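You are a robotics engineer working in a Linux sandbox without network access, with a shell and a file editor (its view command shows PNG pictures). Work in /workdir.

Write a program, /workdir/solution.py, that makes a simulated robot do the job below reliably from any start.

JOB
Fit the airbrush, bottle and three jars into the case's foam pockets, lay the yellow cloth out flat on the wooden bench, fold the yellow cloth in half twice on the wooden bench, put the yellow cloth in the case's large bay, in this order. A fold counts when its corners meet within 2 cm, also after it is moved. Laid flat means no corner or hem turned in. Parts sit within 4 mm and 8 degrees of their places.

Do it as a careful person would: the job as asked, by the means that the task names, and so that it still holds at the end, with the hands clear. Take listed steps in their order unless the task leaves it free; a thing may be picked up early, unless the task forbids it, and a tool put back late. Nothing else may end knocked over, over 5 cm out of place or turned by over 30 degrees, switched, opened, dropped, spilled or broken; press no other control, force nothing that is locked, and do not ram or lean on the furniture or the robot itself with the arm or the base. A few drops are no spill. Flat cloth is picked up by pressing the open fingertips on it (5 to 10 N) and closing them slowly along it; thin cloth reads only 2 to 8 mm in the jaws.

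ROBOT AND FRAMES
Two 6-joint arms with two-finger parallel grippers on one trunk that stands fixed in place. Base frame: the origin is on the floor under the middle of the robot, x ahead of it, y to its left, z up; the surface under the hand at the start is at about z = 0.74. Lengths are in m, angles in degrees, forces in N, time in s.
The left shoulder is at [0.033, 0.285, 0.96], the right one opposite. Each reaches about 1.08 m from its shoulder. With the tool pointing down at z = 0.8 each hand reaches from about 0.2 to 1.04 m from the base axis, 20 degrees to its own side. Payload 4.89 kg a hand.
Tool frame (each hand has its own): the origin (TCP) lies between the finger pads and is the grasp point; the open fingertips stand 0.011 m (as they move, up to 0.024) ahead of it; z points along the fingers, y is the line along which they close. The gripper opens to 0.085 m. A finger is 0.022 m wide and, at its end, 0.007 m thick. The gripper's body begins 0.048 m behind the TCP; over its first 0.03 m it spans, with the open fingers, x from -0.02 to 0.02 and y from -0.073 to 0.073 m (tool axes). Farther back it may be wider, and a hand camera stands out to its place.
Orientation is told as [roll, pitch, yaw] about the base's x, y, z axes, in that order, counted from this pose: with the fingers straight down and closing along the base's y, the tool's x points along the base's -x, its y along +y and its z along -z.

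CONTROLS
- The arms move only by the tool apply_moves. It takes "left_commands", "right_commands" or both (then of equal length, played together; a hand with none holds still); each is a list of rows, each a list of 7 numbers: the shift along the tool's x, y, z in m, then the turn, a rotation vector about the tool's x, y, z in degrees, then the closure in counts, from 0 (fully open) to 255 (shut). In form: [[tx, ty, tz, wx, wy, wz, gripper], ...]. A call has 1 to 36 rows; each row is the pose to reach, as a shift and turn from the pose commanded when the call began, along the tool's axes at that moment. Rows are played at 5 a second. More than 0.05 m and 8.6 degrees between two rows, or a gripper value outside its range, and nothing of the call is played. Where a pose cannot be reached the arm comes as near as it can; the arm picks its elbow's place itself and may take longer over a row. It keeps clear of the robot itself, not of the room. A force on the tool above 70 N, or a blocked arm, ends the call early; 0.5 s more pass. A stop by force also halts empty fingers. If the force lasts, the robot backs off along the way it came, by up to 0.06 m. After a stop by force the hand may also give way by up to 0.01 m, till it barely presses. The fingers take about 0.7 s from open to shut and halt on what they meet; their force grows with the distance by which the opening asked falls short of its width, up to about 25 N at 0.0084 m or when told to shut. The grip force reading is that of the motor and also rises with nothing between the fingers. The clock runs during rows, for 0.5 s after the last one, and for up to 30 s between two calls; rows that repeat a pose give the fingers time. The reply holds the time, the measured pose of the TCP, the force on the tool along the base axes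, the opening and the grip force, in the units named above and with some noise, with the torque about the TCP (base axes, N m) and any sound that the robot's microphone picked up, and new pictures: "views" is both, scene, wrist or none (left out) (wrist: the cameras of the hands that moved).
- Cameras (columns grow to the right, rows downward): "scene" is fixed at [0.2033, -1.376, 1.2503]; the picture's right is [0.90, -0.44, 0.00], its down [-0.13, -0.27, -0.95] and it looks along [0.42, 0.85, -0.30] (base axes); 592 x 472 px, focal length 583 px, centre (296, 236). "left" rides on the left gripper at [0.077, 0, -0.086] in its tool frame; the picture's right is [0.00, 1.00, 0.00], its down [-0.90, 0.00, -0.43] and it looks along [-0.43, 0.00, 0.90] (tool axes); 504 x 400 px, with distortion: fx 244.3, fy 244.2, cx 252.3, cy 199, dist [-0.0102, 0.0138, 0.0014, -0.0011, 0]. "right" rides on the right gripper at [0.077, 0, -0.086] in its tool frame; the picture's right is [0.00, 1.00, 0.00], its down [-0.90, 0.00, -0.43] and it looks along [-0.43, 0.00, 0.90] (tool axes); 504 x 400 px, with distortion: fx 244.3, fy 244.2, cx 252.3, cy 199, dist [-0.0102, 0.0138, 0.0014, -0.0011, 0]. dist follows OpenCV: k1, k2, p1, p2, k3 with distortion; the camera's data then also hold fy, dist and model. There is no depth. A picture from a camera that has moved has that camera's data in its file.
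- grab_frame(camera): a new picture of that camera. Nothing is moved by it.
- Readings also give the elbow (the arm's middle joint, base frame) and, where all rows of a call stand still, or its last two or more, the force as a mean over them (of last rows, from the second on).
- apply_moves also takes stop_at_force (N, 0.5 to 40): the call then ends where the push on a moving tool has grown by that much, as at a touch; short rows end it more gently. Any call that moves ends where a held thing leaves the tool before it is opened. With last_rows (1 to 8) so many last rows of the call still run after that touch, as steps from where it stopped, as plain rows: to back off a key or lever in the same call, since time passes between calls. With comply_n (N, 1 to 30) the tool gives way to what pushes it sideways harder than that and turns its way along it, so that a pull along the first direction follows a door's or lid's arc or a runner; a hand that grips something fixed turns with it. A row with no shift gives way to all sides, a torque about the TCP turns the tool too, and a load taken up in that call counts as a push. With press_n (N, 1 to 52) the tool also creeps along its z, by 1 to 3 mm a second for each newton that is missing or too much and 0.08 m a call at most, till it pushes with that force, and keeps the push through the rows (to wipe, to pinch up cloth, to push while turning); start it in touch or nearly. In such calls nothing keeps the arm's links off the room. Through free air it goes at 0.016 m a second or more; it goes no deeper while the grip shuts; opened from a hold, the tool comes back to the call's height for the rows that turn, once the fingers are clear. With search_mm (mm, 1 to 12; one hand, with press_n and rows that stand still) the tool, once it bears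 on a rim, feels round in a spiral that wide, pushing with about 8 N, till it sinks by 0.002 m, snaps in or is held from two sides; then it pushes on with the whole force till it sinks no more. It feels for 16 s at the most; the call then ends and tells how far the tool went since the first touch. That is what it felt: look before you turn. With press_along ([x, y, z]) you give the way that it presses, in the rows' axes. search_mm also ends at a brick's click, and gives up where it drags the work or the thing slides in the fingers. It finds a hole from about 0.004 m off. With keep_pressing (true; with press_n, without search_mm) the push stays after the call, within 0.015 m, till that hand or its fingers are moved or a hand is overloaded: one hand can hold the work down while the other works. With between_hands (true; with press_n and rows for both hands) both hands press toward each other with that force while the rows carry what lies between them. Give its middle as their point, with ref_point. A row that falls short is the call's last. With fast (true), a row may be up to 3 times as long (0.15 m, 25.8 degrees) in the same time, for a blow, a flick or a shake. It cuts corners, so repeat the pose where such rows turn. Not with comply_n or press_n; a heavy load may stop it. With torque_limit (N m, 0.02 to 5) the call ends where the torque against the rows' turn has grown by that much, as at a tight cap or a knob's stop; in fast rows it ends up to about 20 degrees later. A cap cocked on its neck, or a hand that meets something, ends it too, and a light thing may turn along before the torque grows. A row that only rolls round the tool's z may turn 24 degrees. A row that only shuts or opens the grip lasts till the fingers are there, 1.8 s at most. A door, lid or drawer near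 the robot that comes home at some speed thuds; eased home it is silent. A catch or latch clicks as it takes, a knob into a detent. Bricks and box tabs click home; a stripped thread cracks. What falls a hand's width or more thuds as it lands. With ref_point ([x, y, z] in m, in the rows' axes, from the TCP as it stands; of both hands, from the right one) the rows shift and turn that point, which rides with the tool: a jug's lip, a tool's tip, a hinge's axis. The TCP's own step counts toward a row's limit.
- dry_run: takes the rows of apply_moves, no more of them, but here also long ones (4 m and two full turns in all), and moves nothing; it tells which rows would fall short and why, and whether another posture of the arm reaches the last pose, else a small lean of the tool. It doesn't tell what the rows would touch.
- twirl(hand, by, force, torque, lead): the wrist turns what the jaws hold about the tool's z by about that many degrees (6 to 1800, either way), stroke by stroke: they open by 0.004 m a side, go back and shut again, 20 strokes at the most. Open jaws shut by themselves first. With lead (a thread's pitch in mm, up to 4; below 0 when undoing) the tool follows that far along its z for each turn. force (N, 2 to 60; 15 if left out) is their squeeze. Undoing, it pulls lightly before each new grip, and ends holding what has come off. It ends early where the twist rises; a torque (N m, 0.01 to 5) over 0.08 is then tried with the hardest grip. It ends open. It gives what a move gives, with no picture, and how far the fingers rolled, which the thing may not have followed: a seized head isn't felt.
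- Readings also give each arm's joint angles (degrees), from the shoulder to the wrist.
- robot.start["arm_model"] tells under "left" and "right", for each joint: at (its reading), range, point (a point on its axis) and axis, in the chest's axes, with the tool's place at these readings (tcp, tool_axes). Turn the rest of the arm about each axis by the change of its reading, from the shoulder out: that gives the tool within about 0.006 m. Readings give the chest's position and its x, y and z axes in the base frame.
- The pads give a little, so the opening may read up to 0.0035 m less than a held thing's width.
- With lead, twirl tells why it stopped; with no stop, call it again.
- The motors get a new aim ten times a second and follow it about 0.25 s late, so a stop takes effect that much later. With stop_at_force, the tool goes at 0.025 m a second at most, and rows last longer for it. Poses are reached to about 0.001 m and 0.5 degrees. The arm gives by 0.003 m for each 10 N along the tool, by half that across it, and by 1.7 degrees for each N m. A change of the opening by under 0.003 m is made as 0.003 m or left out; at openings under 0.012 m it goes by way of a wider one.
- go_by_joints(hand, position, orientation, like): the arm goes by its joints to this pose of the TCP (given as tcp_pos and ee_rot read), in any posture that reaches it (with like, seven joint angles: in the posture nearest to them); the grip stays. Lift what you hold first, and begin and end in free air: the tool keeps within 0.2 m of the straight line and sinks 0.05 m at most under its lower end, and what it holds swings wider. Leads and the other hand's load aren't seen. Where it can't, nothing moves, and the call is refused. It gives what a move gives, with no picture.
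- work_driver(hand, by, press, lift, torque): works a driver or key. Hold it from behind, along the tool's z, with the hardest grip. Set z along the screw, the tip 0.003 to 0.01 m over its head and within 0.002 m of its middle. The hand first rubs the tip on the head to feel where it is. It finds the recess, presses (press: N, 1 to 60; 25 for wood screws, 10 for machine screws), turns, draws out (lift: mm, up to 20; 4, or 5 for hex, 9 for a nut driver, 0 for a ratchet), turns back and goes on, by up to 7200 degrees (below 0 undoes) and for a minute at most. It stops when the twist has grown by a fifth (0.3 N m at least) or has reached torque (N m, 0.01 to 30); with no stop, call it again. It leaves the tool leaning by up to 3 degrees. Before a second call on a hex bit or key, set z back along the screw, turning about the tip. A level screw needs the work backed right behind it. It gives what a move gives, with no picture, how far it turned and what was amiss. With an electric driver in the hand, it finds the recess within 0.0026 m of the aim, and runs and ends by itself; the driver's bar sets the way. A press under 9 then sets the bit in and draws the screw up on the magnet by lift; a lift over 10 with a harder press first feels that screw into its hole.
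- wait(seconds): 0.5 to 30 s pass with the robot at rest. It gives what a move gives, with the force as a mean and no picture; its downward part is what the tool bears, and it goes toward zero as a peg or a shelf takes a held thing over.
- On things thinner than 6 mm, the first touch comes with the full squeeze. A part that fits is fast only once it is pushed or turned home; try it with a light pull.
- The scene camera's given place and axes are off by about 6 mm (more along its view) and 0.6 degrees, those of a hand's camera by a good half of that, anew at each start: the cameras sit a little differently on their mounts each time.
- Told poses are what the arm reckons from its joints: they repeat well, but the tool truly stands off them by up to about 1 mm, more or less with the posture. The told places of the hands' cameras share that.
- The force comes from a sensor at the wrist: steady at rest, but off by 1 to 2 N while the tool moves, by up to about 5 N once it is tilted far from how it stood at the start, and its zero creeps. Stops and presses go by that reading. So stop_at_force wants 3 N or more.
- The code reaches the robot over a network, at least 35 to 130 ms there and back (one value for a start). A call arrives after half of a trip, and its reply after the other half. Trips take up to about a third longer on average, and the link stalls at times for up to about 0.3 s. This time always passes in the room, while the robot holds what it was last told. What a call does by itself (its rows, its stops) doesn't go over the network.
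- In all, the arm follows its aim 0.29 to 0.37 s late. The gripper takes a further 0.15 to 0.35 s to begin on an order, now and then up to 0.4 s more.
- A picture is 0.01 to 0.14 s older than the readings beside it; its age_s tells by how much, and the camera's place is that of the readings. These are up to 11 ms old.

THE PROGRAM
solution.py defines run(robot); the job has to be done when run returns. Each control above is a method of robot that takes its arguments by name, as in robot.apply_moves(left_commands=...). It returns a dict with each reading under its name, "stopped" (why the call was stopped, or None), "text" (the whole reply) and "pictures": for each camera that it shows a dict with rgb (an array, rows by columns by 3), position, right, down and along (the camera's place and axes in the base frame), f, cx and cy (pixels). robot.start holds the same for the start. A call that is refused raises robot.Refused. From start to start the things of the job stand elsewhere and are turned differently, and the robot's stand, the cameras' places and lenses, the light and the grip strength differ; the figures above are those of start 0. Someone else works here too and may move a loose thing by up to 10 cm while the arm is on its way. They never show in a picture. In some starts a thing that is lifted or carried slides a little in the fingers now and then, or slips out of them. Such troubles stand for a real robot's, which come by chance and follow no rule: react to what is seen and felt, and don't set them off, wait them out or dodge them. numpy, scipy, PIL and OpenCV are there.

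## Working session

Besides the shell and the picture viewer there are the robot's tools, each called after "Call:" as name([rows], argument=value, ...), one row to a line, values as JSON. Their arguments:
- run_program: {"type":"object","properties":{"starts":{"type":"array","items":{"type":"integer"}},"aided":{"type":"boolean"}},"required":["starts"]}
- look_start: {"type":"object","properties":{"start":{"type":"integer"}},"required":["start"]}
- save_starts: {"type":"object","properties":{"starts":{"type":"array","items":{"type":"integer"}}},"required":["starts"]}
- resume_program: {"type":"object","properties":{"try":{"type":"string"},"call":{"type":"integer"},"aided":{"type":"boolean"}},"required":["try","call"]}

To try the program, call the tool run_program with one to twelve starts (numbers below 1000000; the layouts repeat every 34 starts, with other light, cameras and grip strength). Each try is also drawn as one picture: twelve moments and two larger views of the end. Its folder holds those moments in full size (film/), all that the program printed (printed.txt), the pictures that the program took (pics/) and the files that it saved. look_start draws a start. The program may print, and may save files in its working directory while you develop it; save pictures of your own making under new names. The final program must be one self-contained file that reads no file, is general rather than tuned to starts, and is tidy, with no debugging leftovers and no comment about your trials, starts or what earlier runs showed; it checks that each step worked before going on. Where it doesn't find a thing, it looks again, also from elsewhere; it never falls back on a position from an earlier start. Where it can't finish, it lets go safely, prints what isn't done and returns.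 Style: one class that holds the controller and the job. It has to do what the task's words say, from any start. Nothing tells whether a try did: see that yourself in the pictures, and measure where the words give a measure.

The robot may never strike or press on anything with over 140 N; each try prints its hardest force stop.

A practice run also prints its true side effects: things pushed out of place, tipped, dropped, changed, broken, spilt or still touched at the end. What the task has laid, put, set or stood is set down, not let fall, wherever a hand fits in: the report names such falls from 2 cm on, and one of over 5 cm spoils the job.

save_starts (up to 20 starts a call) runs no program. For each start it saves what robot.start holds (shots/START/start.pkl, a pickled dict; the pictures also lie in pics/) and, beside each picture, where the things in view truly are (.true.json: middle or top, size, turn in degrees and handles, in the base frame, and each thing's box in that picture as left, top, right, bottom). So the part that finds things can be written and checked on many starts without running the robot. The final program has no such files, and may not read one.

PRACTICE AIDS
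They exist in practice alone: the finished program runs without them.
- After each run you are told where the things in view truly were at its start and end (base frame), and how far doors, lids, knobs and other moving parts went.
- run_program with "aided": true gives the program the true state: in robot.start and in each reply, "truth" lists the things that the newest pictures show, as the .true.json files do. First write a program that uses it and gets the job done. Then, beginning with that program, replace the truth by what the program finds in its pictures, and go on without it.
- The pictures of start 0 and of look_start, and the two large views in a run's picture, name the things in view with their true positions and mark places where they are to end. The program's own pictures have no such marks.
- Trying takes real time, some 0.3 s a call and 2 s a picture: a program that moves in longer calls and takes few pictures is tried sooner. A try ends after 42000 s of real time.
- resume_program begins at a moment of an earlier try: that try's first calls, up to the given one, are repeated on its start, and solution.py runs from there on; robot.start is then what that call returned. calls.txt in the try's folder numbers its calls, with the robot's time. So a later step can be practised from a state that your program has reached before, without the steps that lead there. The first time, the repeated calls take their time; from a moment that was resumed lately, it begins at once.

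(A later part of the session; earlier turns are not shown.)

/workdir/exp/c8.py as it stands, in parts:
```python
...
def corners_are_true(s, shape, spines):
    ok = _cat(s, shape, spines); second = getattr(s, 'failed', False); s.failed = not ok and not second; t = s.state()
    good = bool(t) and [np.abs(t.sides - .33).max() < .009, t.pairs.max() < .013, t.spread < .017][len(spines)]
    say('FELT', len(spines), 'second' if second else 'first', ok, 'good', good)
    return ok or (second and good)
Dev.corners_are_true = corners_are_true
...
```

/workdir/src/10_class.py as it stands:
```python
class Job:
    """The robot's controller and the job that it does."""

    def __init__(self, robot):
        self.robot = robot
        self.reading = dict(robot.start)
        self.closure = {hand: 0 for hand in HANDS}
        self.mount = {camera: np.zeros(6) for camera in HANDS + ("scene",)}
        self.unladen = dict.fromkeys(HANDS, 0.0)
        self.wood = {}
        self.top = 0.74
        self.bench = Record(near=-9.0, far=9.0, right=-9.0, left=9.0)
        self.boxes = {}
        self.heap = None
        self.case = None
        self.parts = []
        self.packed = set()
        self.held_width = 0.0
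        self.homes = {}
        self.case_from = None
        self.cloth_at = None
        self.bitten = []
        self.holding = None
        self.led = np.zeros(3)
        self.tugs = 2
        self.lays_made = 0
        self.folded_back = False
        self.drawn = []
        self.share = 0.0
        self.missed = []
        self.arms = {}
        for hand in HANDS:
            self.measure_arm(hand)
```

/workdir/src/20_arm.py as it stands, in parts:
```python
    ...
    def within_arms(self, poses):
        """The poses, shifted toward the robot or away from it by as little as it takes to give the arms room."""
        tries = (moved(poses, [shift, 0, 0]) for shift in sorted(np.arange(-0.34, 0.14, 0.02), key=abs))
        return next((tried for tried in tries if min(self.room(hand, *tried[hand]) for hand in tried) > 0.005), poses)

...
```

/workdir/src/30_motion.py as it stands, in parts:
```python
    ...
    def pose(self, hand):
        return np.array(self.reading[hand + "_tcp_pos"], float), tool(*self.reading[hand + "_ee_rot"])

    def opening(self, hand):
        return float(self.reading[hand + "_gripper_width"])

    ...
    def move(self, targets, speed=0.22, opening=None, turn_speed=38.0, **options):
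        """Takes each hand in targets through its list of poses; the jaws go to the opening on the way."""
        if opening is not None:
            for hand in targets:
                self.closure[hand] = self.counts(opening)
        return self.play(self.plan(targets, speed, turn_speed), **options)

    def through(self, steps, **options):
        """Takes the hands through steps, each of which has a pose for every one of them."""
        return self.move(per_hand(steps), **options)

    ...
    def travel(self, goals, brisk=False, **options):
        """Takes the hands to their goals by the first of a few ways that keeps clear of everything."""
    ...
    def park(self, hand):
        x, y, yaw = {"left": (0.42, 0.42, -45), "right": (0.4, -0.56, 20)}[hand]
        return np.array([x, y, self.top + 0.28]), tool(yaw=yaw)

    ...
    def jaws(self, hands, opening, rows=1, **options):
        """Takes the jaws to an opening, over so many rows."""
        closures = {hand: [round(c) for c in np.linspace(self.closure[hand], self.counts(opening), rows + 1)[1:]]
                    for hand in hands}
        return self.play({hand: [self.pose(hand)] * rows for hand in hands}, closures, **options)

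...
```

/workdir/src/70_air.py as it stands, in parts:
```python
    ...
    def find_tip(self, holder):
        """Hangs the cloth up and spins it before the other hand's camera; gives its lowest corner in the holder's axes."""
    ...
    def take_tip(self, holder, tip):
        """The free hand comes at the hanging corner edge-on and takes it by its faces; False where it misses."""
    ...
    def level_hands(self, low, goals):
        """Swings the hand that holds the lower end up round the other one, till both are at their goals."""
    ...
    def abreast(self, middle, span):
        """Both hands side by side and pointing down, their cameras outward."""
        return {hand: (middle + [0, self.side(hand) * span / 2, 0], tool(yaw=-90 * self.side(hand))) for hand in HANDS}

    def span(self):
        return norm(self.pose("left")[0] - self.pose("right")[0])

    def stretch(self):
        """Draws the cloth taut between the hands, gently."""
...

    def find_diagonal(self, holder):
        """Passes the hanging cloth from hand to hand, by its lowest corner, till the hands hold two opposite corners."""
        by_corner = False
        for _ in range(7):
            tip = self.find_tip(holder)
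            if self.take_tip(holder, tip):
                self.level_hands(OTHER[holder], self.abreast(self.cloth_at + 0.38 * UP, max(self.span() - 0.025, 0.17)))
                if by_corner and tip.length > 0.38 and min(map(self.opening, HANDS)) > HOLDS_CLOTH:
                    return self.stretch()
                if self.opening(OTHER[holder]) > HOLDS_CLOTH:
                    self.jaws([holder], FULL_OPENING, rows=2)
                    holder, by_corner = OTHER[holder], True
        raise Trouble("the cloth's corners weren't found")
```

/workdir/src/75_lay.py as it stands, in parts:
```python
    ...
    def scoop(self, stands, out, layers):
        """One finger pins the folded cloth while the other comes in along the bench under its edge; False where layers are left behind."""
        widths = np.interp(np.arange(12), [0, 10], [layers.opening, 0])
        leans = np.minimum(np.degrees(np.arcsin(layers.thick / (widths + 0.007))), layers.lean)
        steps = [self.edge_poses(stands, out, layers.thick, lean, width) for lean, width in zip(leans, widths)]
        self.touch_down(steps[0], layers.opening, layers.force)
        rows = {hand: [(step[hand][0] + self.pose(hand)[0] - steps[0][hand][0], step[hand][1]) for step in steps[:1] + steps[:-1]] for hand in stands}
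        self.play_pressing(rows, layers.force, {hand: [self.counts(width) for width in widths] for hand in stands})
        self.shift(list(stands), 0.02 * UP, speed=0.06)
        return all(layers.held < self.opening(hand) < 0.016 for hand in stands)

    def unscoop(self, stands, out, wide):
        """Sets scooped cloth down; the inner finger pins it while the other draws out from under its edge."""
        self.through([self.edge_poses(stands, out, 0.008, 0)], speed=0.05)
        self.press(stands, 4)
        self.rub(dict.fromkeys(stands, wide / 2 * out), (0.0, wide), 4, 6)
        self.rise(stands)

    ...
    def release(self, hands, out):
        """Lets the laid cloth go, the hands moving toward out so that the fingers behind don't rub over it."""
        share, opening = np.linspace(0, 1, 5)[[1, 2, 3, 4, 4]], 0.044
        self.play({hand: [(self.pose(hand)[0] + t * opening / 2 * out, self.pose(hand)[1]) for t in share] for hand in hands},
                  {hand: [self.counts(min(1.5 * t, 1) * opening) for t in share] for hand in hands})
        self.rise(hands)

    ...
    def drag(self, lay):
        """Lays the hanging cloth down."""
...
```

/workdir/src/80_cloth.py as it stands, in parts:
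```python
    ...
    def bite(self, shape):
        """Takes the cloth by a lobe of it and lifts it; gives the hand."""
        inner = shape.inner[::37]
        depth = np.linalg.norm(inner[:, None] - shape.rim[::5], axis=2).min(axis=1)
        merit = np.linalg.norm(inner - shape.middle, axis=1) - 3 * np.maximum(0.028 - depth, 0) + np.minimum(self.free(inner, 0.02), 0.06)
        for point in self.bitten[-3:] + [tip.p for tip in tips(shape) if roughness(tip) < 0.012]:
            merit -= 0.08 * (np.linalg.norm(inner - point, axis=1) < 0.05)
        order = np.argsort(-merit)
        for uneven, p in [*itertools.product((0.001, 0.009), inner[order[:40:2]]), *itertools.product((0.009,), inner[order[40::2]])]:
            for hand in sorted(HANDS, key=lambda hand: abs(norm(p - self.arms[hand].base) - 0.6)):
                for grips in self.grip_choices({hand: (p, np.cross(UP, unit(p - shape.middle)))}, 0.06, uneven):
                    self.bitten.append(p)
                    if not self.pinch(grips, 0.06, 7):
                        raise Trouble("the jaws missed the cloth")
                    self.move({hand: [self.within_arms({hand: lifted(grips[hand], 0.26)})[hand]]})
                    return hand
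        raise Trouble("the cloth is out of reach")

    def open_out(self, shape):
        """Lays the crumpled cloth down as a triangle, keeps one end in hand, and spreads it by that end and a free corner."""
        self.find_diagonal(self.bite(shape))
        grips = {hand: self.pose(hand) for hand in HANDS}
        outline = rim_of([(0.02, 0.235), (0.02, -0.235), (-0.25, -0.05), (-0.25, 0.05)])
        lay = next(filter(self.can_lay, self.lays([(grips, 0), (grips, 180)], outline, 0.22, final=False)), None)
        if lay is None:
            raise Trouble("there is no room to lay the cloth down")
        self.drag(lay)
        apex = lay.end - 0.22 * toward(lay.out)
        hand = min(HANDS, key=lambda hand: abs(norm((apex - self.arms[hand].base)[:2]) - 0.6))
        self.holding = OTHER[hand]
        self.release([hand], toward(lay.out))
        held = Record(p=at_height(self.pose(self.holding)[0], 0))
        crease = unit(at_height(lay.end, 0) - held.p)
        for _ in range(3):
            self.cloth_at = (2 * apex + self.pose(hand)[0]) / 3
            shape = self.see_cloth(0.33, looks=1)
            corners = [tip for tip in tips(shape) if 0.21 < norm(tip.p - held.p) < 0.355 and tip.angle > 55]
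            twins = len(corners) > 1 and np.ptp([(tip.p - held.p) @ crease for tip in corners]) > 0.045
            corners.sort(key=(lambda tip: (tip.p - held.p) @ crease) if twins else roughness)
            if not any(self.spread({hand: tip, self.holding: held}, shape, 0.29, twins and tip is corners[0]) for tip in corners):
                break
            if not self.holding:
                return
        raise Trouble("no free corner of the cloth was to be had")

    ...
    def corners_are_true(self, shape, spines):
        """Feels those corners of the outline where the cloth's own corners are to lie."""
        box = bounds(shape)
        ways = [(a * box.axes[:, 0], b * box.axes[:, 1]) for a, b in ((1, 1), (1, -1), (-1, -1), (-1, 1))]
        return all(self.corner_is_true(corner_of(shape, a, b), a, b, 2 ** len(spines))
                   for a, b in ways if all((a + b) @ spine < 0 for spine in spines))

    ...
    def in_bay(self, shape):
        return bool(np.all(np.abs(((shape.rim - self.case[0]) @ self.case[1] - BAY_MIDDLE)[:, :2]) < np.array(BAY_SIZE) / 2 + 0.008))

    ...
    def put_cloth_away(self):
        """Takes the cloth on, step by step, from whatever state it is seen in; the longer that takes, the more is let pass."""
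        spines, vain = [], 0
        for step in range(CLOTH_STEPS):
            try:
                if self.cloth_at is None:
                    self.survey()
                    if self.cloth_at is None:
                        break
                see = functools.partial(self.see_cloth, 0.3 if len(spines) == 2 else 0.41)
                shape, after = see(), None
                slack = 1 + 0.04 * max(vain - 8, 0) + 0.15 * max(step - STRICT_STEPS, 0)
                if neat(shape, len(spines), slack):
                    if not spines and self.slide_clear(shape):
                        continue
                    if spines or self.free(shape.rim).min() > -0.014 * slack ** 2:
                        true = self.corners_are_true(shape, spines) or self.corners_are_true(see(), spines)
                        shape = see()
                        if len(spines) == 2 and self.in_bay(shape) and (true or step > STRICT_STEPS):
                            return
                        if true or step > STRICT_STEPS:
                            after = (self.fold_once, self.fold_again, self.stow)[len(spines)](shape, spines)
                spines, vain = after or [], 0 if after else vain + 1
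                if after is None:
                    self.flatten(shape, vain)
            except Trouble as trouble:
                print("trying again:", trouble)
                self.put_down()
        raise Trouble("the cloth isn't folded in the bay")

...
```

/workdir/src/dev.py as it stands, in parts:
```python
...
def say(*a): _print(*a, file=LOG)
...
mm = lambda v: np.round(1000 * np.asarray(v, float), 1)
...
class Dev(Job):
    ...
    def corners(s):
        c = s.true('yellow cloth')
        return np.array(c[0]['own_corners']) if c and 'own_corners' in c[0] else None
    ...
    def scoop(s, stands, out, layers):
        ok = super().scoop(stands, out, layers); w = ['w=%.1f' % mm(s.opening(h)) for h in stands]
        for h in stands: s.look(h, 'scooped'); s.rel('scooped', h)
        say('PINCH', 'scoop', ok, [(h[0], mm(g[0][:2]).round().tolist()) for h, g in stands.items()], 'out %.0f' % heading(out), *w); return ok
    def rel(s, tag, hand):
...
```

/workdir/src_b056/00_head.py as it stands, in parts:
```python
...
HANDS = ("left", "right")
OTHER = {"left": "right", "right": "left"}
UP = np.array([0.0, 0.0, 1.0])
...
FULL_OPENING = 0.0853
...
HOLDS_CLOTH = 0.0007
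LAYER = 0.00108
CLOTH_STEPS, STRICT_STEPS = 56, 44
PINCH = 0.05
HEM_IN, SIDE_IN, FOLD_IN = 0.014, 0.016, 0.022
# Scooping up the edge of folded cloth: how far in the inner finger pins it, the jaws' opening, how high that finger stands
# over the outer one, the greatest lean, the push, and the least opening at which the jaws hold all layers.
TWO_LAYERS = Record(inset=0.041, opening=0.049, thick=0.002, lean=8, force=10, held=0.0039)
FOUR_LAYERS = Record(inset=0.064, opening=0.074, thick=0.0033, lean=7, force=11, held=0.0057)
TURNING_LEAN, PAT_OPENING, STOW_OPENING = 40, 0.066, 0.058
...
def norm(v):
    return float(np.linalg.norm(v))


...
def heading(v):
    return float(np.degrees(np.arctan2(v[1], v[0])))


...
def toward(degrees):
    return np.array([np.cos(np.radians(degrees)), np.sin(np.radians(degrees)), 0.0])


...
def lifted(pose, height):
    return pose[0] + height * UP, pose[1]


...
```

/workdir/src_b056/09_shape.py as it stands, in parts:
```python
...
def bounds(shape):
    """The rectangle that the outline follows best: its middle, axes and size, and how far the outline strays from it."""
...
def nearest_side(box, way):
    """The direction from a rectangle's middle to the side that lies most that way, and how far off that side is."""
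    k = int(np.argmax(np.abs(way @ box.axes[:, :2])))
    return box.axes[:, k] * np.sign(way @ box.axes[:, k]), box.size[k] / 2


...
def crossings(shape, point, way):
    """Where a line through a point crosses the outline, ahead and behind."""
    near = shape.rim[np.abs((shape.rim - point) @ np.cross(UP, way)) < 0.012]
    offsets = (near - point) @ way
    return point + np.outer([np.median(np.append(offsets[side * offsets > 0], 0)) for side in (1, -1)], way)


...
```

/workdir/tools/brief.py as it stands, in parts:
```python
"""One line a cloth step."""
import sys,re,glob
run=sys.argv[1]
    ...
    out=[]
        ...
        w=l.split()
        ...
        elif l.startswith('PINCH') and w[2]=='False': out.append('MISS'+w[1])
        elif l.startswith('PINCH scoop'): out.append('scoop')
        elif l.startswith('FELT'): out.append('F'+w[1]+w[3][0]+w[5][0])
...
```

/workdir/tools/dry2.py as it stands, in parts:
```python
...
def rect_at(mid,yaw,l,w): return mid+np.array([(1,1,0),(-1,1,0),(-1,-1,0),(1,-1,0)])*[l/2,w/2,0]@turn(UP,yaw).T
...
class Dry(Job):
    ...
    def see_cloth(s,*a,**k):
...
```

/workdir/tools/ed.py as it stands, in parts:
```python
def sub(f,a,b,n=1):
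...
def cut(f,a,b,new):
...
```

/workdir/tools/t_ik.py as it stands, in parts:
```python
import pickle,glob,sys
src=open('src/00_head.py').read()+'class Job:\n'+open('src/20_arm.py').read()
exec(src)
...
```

View /workdir/v/a.png

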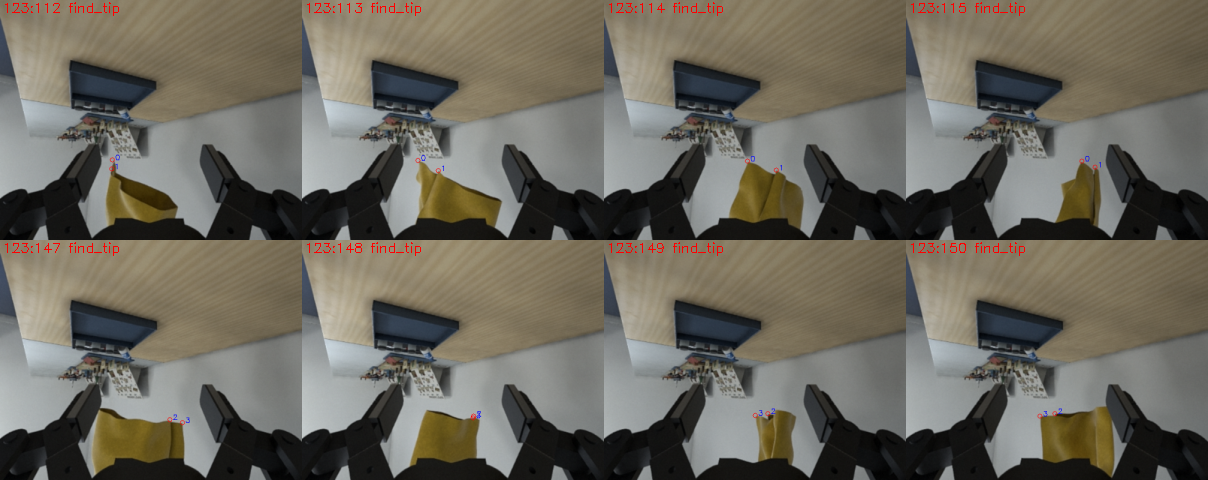

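```bash
cd /workdir; cp -r src src_pre064; cat > /tmp/e1.py <<'E'
exec(open('/workdir/tools/ed.py').read())
sub('00_head.py','CLOTH_STEPS, STRICT_STEPS = 56, 44\n','# Patience with the cloth: steps, seconds in which nothing doubtful is let pass, and seconds after those.\nCLOTH_STEPS, STRICT_TIME, SPARE_TIME = 160, 3800, 800\n')
sub('00_head.py','the push, and the least opening at which the jaws hold all layers.','the push, and the openings at which the jaws hold the layers wanted.')
sub('00_head.py','TWO_LAYERS = Record(inset=0.041, opening=0.049, thick=0.002, lean=8, force=10, held=0.0039)','TOP_LAYER = Record(inset=0.041, opening=0.049, thick=0.0003, lean=8, force=10, held=(HOLDS_CLOTH, 0.0033))\nTWO_LAYERS = Record(inset=0.041, opening=0.049, thick=0.002, lean=8, force=10, held=(0.0039, 0.016))')
sub('00_head.py','held=0.0057)','held=(0.0057, 0.016))')
sub('75_lay.py','False where layers are left behind."""','False where it gets other layers."""')
sub('75_lay.py','layers.held < self.opening(hand) < 0.016','layers.held[0] < self.opening(hand) < layers.held[1]')
sub('10_class.py','        self.bitten = []\n','        self.bitten = []\n        self.layered = []\n')
cut('70_air.py','    def find_diagonal',None,'''    def find_diagonal(self, holder):
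        """Passes the hanging cloth from hand to hand, by its lowest corner, till the hands hold two opposite corners.

        Gives the hands that hold it: only one where it hangs doubled, like a tube as long as its side, and doesn't open."""
        by_corner, tubes = False, 0
        for _ in range(7):
            tip = self.find_tip(holder)
            tubes += by_corner and 0.255 < tip.length < 0.305
            if tubes > 1:
                break
            if self.take_tip(holder, tip):
                self.level_hands(OTHER[holder], self.abreast(self.cloth_at + 0.38 * UP, max(self.span() - 0.025, 0.17)))
                if by_corner and tip.length > 0.38 and min(map(self.opening, HANDS)) > HOLDS_CLOTH:
                    self.stretch()
                    return HANDS
                if self.opening(OTHER[holder]) > HOLDS_CLOTH:
                    self.jaws([holder], FULL_OPENING, rows=2)
                    holder, by_corner = OTHER[holder], True
        self.travel({OTHER[holder]: self.park(OTHER[holder])})
        return [holder]

''')
sub('80_cloth.py','"""Takes the cloth by a lobe of it and lifts it; gives the hand."""','"""Takes the cloth by a lobe of it; gives the hand."""')
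sub('80_cloth.py','                    self.move({hand: [self.within_arms({hand: lifted(grips[hand], 0.26)})[hand]]})\n','')
sub('80_cloth.py','''    def open_out(self, shape):''','''    def open_edges(self, shape, spines):
        """Stands for scooping at the edges of cloth that lies in layers, each with its way out; those farthest from its folds first."""
        box, found = bounds(shape), []
        for out, side in itertools.product((*box.axes.T[:2], *-box.axes.T[:2]), (1, -1)):
            along, half = nearest_side(box, side * np.cross(UP, out))
            edge = crossings(shape, box.middle + max(half - 0.047, 0) * along, out)[0]
            hands = sorted(HANDS, key=lambda hand: abs(norm(edge - self.arms[hand].base) - 0.6))
            choices = [stands for hand in hands for stands in self.stands({hand: edge - TOP_LAYER.inset * out}, out, TOP_LAYER.opening)]
            found += [(edge @ sum(spines), stands, out) for stands in choices[:1] if all(out @ spine < 0.7 for spine in spines)]
        return [entry[1:] for entry in sorted(found, key=lambda entry: entry[0])]

    def take_up(self, shape):
        """Takes the cloth in one hand, by its top layer alone where it is known to lie in layers; gives the hand."""
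        spines, self.layered, layer = self.layered, [], Record(**vars(TOP_LAYER))
        for attempt in range(5 if spines else 0):
            edges = self.open_edges(shape, spines)[:2]
            if not edges:
                break
            stands, out = edges[attempt % len(edges)]
            (hand,) = stands
            if self.scoop(stands, out, layer):
                return hand
            layer.thick += 0.0004 if self.opening(hand) <= HOLDS_CLOTH else -0.0004
            self.unscoop(stands, out, layer.opening - 0.004)
            shape = self.see_cloth(looks=1)
        return self.bite(shape)

    def open_out(self, shape):''')
sub('80_cloth.py','''        self.find_diagonal(self.bite(shape))
        grips = {hand: self.pose(hand) for hand in HANDS}
''','''        holder = self.take_up(shape)
        self.through([self.within_arms({holder: lifted(self.pose(holder), 0.24)})])
        grips = {hand: self.pose(hand) for hand in self.find_diagonal(holder)}
''')
sub('80_cloth.py','''        self.drag(lay)
        apex = lay.end''','''        self.drag(lay)
        if len(grips) == 1:
            self.layered = [toward(lay.out)]
            return self.release(grips, toward(lay.out))
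        apex = lay.end''')
sub('80_cloth.py','''        spines, vain = [], 0
        for step in range(CLOTH_STEPS):
            try:
''','''        spines, vain, strict_till = [], 0, self.reading["clock"] + STRICT_TIME
        for _ in range(CLOTH_STEPS):
            late = max(self.reading["clock"] - strict_till, 0) / SPARE_TIME
            if late > 1 and not spines:
                break
            try:
''')
sub('80_cloth.py','slack = 1 + 0.04 * max(vain - 8, 0) + 0.15 * max(step - STRICT_STEPS, 0)','slack = 1 + 0.02 * max(vain - 14, 0) + 2 * late')
sub('80_cloth.py','true = self.corners_are_true(shape, spines) or self.corners_are_true(see(), spines)','true = self.corners_are_true(shape, spines) or self.corners_are_true(see(), spines) or late > 0')
sub('80_cloth.py','self.in_bay(shape) and (true or step > STRICT_STEPS):','self.in_bay(shape) and true:')
sub('80_cloth.py','if true or step > STRICT_STEPS:','if true:')
sub('80_cloth.py','                spines, vain = after or [], 0 if after else vain + 1\n','                self.layered = spines or self.layered\n                spines, vain = after or [], 0 if after else vain + 1\n')
E
python3 /tmp/e1.py; tail -3 src/70_air.py | cat -A | cut -c1-60; cat tools/dry2.py | cut -c1-220; cat tools/dry7.py | cut -c1-220; grep -n "def within_arms" -A14 src/20_arm.py; grep -n "def leeway" -A22 src/20_arm.py
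```

```text
        self.travel({OTHER[holder]: self.park(OTHER[holder])
        return [holder]$
$
"""Plans the whole cloth job on a kinematic stand-in with made-up cloth shapes."""
exec(open('/workdir/tools/lib.py').read()); from fake import Fake; import time,traceback
def poly_shape(C):
    C=np.array(C)*[1,1,0]; rim=along_lines(np.stack([C,np.roll(C,-1,0)],1),.0016)[0]
    g=np.stack(np.mgrid[0:1.3:SHAPE_STEP,-.7:.7:SHAPE_STEP,0:1],-1)[:,:,0]; m=np.zeros(g.shape[:2],np.uint8)
    cv2.fillPoly(m,[np.int32((C[:,:2]+[0,.7])/SHAPE_STEP)[:,::-1]],1); m=m>0
    return Record(rim=rim,sure=np.ones(len(rim),bool),inner=g[m],middle=g[m].mean(0),area=m.sum()*SHAPE_STEP**2,shade=lambda p:0*p[...,0])
def rect_at(mid,yaw,l,w): return mid+np.array([(1,1,0),(-1,1,0),(-1,-1,0),(1,-1,0)])*[l/2,w/2,0]@turn(UP,yaw).T
hanging_tip=lambda v,r:Record(length=.41,grip=np.array([-.07,-.01,.388]),along=toward(85),miss=0)
ROT=float(os.environ.get('ROT',0)); AGAIN=int(os.environ.get('AGAIN',0))
yellow=lambda v:np.ones(5000,bool)
class Dry(Job):
    def __init__(s,n):
        super().__init__(Fake(n)); T=things(n); get=lambda k:[o for o in T if o['name']==k][0]; b=get('wooden bench')['top']
        s.bench=Record(near=b[0]-.395,far=b[0]+.395,left=b[1]+.595,right=b[1]-.595); o=get('airbrush case')
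        s.case=at_height(o['centre'],.74),turn(UP,o['yaw']); s.boxes['case']=box_at(o['centre'],o['yaw'],CASE_SIZE,.7715)
        o=get('airbrush board'); s.boxes['board']=box_at(o['centre'],o['yaw'],BOARD_SIZE,.748); s.boxes['shirt']=box_at([b[0]+.11,b[1]+.387],0,[.25,.26],.792,.1)
        s.homes={k:x.middle for k,x in s.boxes.items()}; s.note_packed(range(5)); s.cloth_at=at_height(get('yellow cloth')['centre'],.74)
        s.C=s.cloth_at+.08*RING; s.out=[]; s.n=0; s.bad=[]; s.state=0
    def survey(s): pass
    def check_case(s,*a): return True
    def draw_flat(s,sh):
        ok=super().draw_flat(sh); s.out.append(f'draw{int(ok)}')
        if ok: s.C=rect_at(s.cloth_at,heading(s.drawn[-1].way),.333,.333); s.out.append(f'free {1000*s.free(np.array(poly_shape(s.C).rim)).min():.0f}')
        return ok
    def tug(s,side,*a):
        m=s.cloth_at; ok=super().tug(side,*a); s.out.append(f"tug{int(ok)}"+f"/{1000*norm(s.cloth_at-m):.0f}"*ok)
        if ok: s.C=rect_at(s.cloth_at,heading(s.pose('left')[0]-s.pose('right')[0]),.333,.333); s.out.append(f'free {1000*s.free(np.array(poly_shape(s.C).rim)).min():.0f}')
        return ok
    def scoop(s,*a): super().scoop(*a); return True
    def pat(s,*a): n=s.reading['clock']; super().pat(*a); s.out.append('pat' if s.reading['clock']>n else 'NOPAT')
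    def fold_again(s,sh,sp):
        b=bounds(sh); r=super().fold_again(sh,sp); s.out.append('turn %s'%(r and round(heading(-r[1]))))
        if r: s.C=rect_at(b.middle-.0835*r[1],heading(r[1]),.168,.168)
        return r
    def stow(s,sh,sp):
        b=bounds(sh); p=s.plan_stow(b,sp,True); fin=bool(p); p=p or s.plan_stow(b,sp,False)
        s.out.append('stow'+'!!'*(not fin)+str(p and (list(p.stands)[0][0],round(wrap(heading(p.out)-heading(p.way))),round(wrap(heading(p.out)-heading(s.case[1][:,0]))))).replace(' ',''))
        if p: s.C=rect_at(list(p.ends.values())[0][0]-.02*p.out-.037*p.side,heading(p.out),.168,.168)
        return super().stow(sh,sp)
    def plan_draw(s,apex,out,side,pulls):
        d=super().plan_draw(apex,out,side,pulls)
        if len(pulls)>1:
            s.out.append('apex '+(str(list(d[0])[0][0])+'%.0f/%.0f'%(1000*d[1]@out,1000*d[1]@side) if d else 'NONE'))
            if d: s.C=s.C+d[1]
        return d
    def corner_is_true(s,c,a,b,n):
        p=s.plan_feel(c,a,b); super().corner_is_true(c,a,b,n)
        if not p: s.out.append('NOFEEL%d'%n)
        return True
    def look(s,c): return Record(origin=np.zeros(3),axes=np.eye(3),seen=True)
    def see_cloth(s,*a,**k):
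        hand,(pose,)=s.over(s.cloth_at,s.top+(a[0] if a else .41),(-.01,)); s.come({hand:pose},FULL_OPENING); return poly_shape(s.C)
    def push(s,name,*a,**k): m=s.boxes[name].middle; super().push(name,*a,**k); s.out.append('P%s%.0f'%(name[0],1000*norm(s.boxes[name].middle-m)))
    def drag(s,lay):
        super().drag(lay); f=sys._getframe(1).f_code.co_name; o=toward(lay.out); a=toward(lay.out+90); back=lay.end-lay.depth*o
        s.out.append(f"{f[:4]}{len(lay.hold)}:{lay.out:.0f}/{lay.swing:.0f}{'L'*(lay.lean>0)} {1000*getattr(lay,'gap',0):.0f}")
        if f=='open_out': s.C=[lay.end+.233*a,lay.end-.233*a,*([lay.end-.228*o-.043*a,lay.end-.18*o,lay.end-.228*o+.043*a] if os.environ.get('TWIN') else [lay.end-.233*o])]
        if f=='spread':
            s.n+=1; s.C=rect_at(lay.end+(-.05)*o,lay.out+ROT,.308,.333)
            if s.n==1 and AGAIN: C=s.C; s.C=[c for i in range(4) for c in ([C[i]] if i!=2 else [C[i]+.1*unit(C[i-1]-C[i]),C[i]+.1*unit(C[(i+1)%4]-C[i])])]
        if f=='fold_once': s.C=rect_at(back+.0825*o,lay.out,.167,.335)
    def play(s,poses,closures=None,**o):
        lee=s.leeway(poses)
        n='/'.join(sys._getframe(k).f_code.co_name for k in((2,3,4) if lee>-.5 else (3,4,5,6)))
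        if lee<(.003 if 'feel' not in n else 0) and 'push' not in n: s.bad.append((n,round(lee,3)))
        if lee<0 and os.environ.get('WHY'):
            for k in range(0,len(next(iter(poses.values()))),2):
                P={h:poses[h][k] for h in poses}; B=s.boxes; r=[round(s.room(h,*P[h],margin=2.),3) for h in P]; s.boxes={}; r0=[round(s.room(h,*P[h],margin=2.),3) for h in P]; s.boxes=B
                if min(*r,s.apart(P))<.003: _p(n,k,list(P),'room',r,'bare',r0,'apart %.3f'%s.apart(P),[p[0].round(2) for p in P.values()])
        return super().play(poses,closures,**o)
import signal
_p=print
def print(*a,**k):
    if a[0]!='trying again:': _p(*a,**k)
def boom(*a): raise TimeoutError('too long')
signal.signal(signal.SIGALRM,boom)
for n in map(int,sys.argv[1:]):
    j=Dry(n); t=time.process_time(); signal.alarm(int(os.environ.get('T',30)))
    try: j.do_cloth()
    except Exception as e: print('  !!',repr(e)[:80],[f.name for f in traceback.extract_tb(e.__traceback__)][2:8])
    print(n,round(j.reading['clock']),'cpu',round(time.process_time()-t),'|'.join(j.out)[:330],str(j.bad)[:120],flush=True)
"""dry6.py RUN_START LOOK: runs the queue's lines on a stand-in that always shows that look"""
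import sys,os,pickle,traceback
sys.path.insert(0,'/workdir/tools'); import lib; from fake import Fake
run,k=sys.argv[1],int(sys.argv[2]); e=lib.log(run)[k]; os.makedirs('/tmp/dry6',exist_ok=True); os.chdir('/tmp/dry6')
G={}; exec(open('/workdir/solution.py').read(),G)
pic={**e['pic'],'rgb':e['pic']['rgb']}
class F(Fake):
    def grab_frame(s,camera): return dict(pictures={camera:pic},truth=e['truth'],text='',stopped=None)
class J(G['Dev']):
    def look(s,camera,tag=''):
        s.T=e['truth']; s.log.append(tag); return G['add_colours'](G['remounted'](G['as_view'](pic),e['mount']),e['wood']) if 0 else s.view
for line in open('/workdir/exp/q%s.txt'%run.split('start')[1]).read().strip().split('\n'):
    r=F(int(run.split('start')[1])%34); r.r.update(e['reading']); r.start.update(e['reading']); j=J(r); j.limit=999
    j.wood[e['cam']]=e['wood']; j.mount[e['cam']]=e['mount']; j.view=G['Job'].look(j,e['cam']); j.R=lambda run,k:G['restore'](j,run,k)
    try: exec(line,G,dict(j=j)); print('ok')
    except Exception: print(traceback.format_exc()[-400:])
os.system("grep -E 'OPTION|ROOM|lee -' dev.txt | sed -E 's/.*\\] ([a-z_]+ [a-z_<>]+ lee)/\\1/' | cut -c1-170")
80:    def within_arms(self, poses):
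81-        """The poses, shifted toward the robot or away from it by as little as it takes to give the arms room."""
82-        tries = (moved(poses, [shift, 0, 0]) for shift in sorted(np.arange(-0.34, 0.14, 0.02), key=abs))
83-        return next((tried for tried in tries if min(self.room(hand, *tried[hand]) for hand in tried) > 0.005), poses)
84-
85-    def leeway(self, rows):
86-        """The least clearance of any kind along planned rows; -1 where a wrist would have to unwind."""
87-        total = len(next(iter(rows.values())))
88-        least, rolls = 1.0, None
89-        for k in sorted({*range(0, total, 1 + total // 12), total - 1}):
90-            poses = {hand: rows[hand][k] for hand in rows}
91-            least = min(least, self.apart(poses), *(self.room(hand, *poses[hand], margin=2.0) for hand in poses))
92-            if least <= -1:
93-                break
94-            before, rolls = rolls, np.array([self.posture(hand, *poses[hand]).joints[5] for hand in poses])
85:    def leeway(self, rows):
86-        """The least clearance of any kind along planned rows; -1 where a wrist would have to unwind."""
87-        total = len(next(iter(rows.values())))
88-        least, rolls = 1.0, None
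89-        for k in sorted({*range(0, total, 1 + total // 12), total - 1}):
90-            poses = {hand: rows[hand][k] for hand in rows}
91-            least = min(least, self.apart(poses), *(self.room(hand, *poses[hand], margin=2.0) for hand in poses))
92-            if least <= -1:
93-                break
94-            before, rolls = rolls, np.array([self.posture(hand, *poses[hand]).joints[5] for hand in poses])
95-            if before is not None and np.abs(rolls - before).max() > 180:
96-                return -1.0
97-        return least
98-
```

```bash
cd /workdir; cat > /tmp/e2.py <<'E'
exec(open('/workdir/tools/ed.py').read())
f='/workdir/tools/dry2.py'
sub(f,"hanging_tip=lambda v,r:Record(length=.41,grip=np.array([-.07,-.01,.388]),along=toward(85),miss=0)","TUBE=[0]\nhanging_tip=lambda v,r:Record(length=.41-.13*TUBE[0],grip=np.array([-.07,-.01,.388-.13*TUBE[0]]),along=toward(85),miss=0)")
sub(f,"s.out=[]; s.n=0;","TUBE[0]=int(os.environ.get('TUBE',0)); s.out=[]; s.n=0;")
sub(f,"        if f=='spread':\n","        if f=='open_out' and len(lay.hold)==1: TUBE[0]=0; s.C=rect_at(lay.end-.13*o,lay.out,.3,.16)\n        if f=='spread':\n")
sub(f,"    def scoop(s,*a): super().scoop(*a); return True","    def scoop(s,*a):\n        super().scoop(*a)\n        if a[2].held[1]<.01: s.out.append('peel'+list(a[0])[0][0]+'%.0f'%heading(a[1]))\n        return True")
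d='dev.py'
sub(d,"say('PINCH', 'scoop', ok,","say('PINCH', 'scoop' if layers.held[1] > .01 else 'peel', ok, 'thick %.1f' % mm(layers.thick),")
sub('/workdir/tools/brief.py',"        elif l.startswith('PINCH scoop')","        elif l.startswith('PINCH peel'): out.append('peel')\n        elif l.startswith('PINCH scoop')")
sub('/workdir/exp/c8.py',"    return ok or (second and good)","    return ok")
E
python3 /tmp/e2.py; (TUBE=1 T=60 timeout 400 python3 tools/dry2.py 0 1 2 3 4 5 8 9 > /tmp/o1 2>&1 & TUBE=1 T=60 timeout 400 python3 tools/dry2.py 12 13 14 15 16 17 21 22 > /tmp/o2 2>&1; wait); cat /tmp/o1 /tmp/o2 | sed -E 's/\|spre2.*(\[.*)$/ \1/' | cut -c1-230
```

```text
0 494 cpu 16 Pb38|open1:10/10 44|peelr-170|open2:10/10 44 []
1 539 cpu 16 Pb38|Pc117|open1:10/10 40|peell-170|open2:10/10 40 []
2 484 cpu 15 open1:-10/-10 58|peell170|open2:0/0 63 [('travel/find_diagonal/open_out/flatten', -1.0)]
3 498 cpu 15 Pb38|open1:-140/40 61|peell40|open2:20/20 46 []
4 480 cpu 16 open1:20/20 43|peelr-160|open2:-10/-10 43 []
5 532 cpu 16 Pb38|Pc62|open1:-180/0 42|peell0|open2:-180/0 42 []
8 535 cpu 16 Pb38|Pc115|open1:-10/-10 58|peell170|open2:0/0 62 [('move/take_tip/find_diagonal', -0.017), ('travel/find_diagonal/open_out/flatten', -1.0), ('move/take_tip/find_diagonal
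9 540 cpu 16 Pb38|Pc122|open1:20/20 48|peell-160|open2:20/20 48 []
12 482 cpu 17 open1:0/0 46|peelr-180|open2:0/0 53 []
13 484 cpu 15 open1:0/0 55|peell-180|open2:0/0 55 []
14 531 cpu 16 Pb38|Pc57|open1:-180/0 43|peell0|open2:-180/0 43 [('move/take_tip/find_diagonal', 0.003), ('move/take_tip/find_diagonal', 0.003)]
15 488 cpu 15 open1:20/20 43|peell-160|open2:-10/-10 52 []
16 530 cpu 16 Pb38|Pc51|open1:10/10 47|peell-170|open2:0/0 41 []
17 483 cpu 15 open1:-140/40 70|peell40|open2:-10/-10 41 []
21 544 cpu 16 Pb38|Pc130|open1:0/0 61|peell-180|open2:-10/-10 78 [('move/take_tip/find_diagonal', -0.017), ('travel/find_diagonal/open_out/flatten', -1.0), ('move/take_tip/find_diagonal
22 483 cpu 16 open1:20/20 40|peell-160|open2:-10/-10 52 []
```

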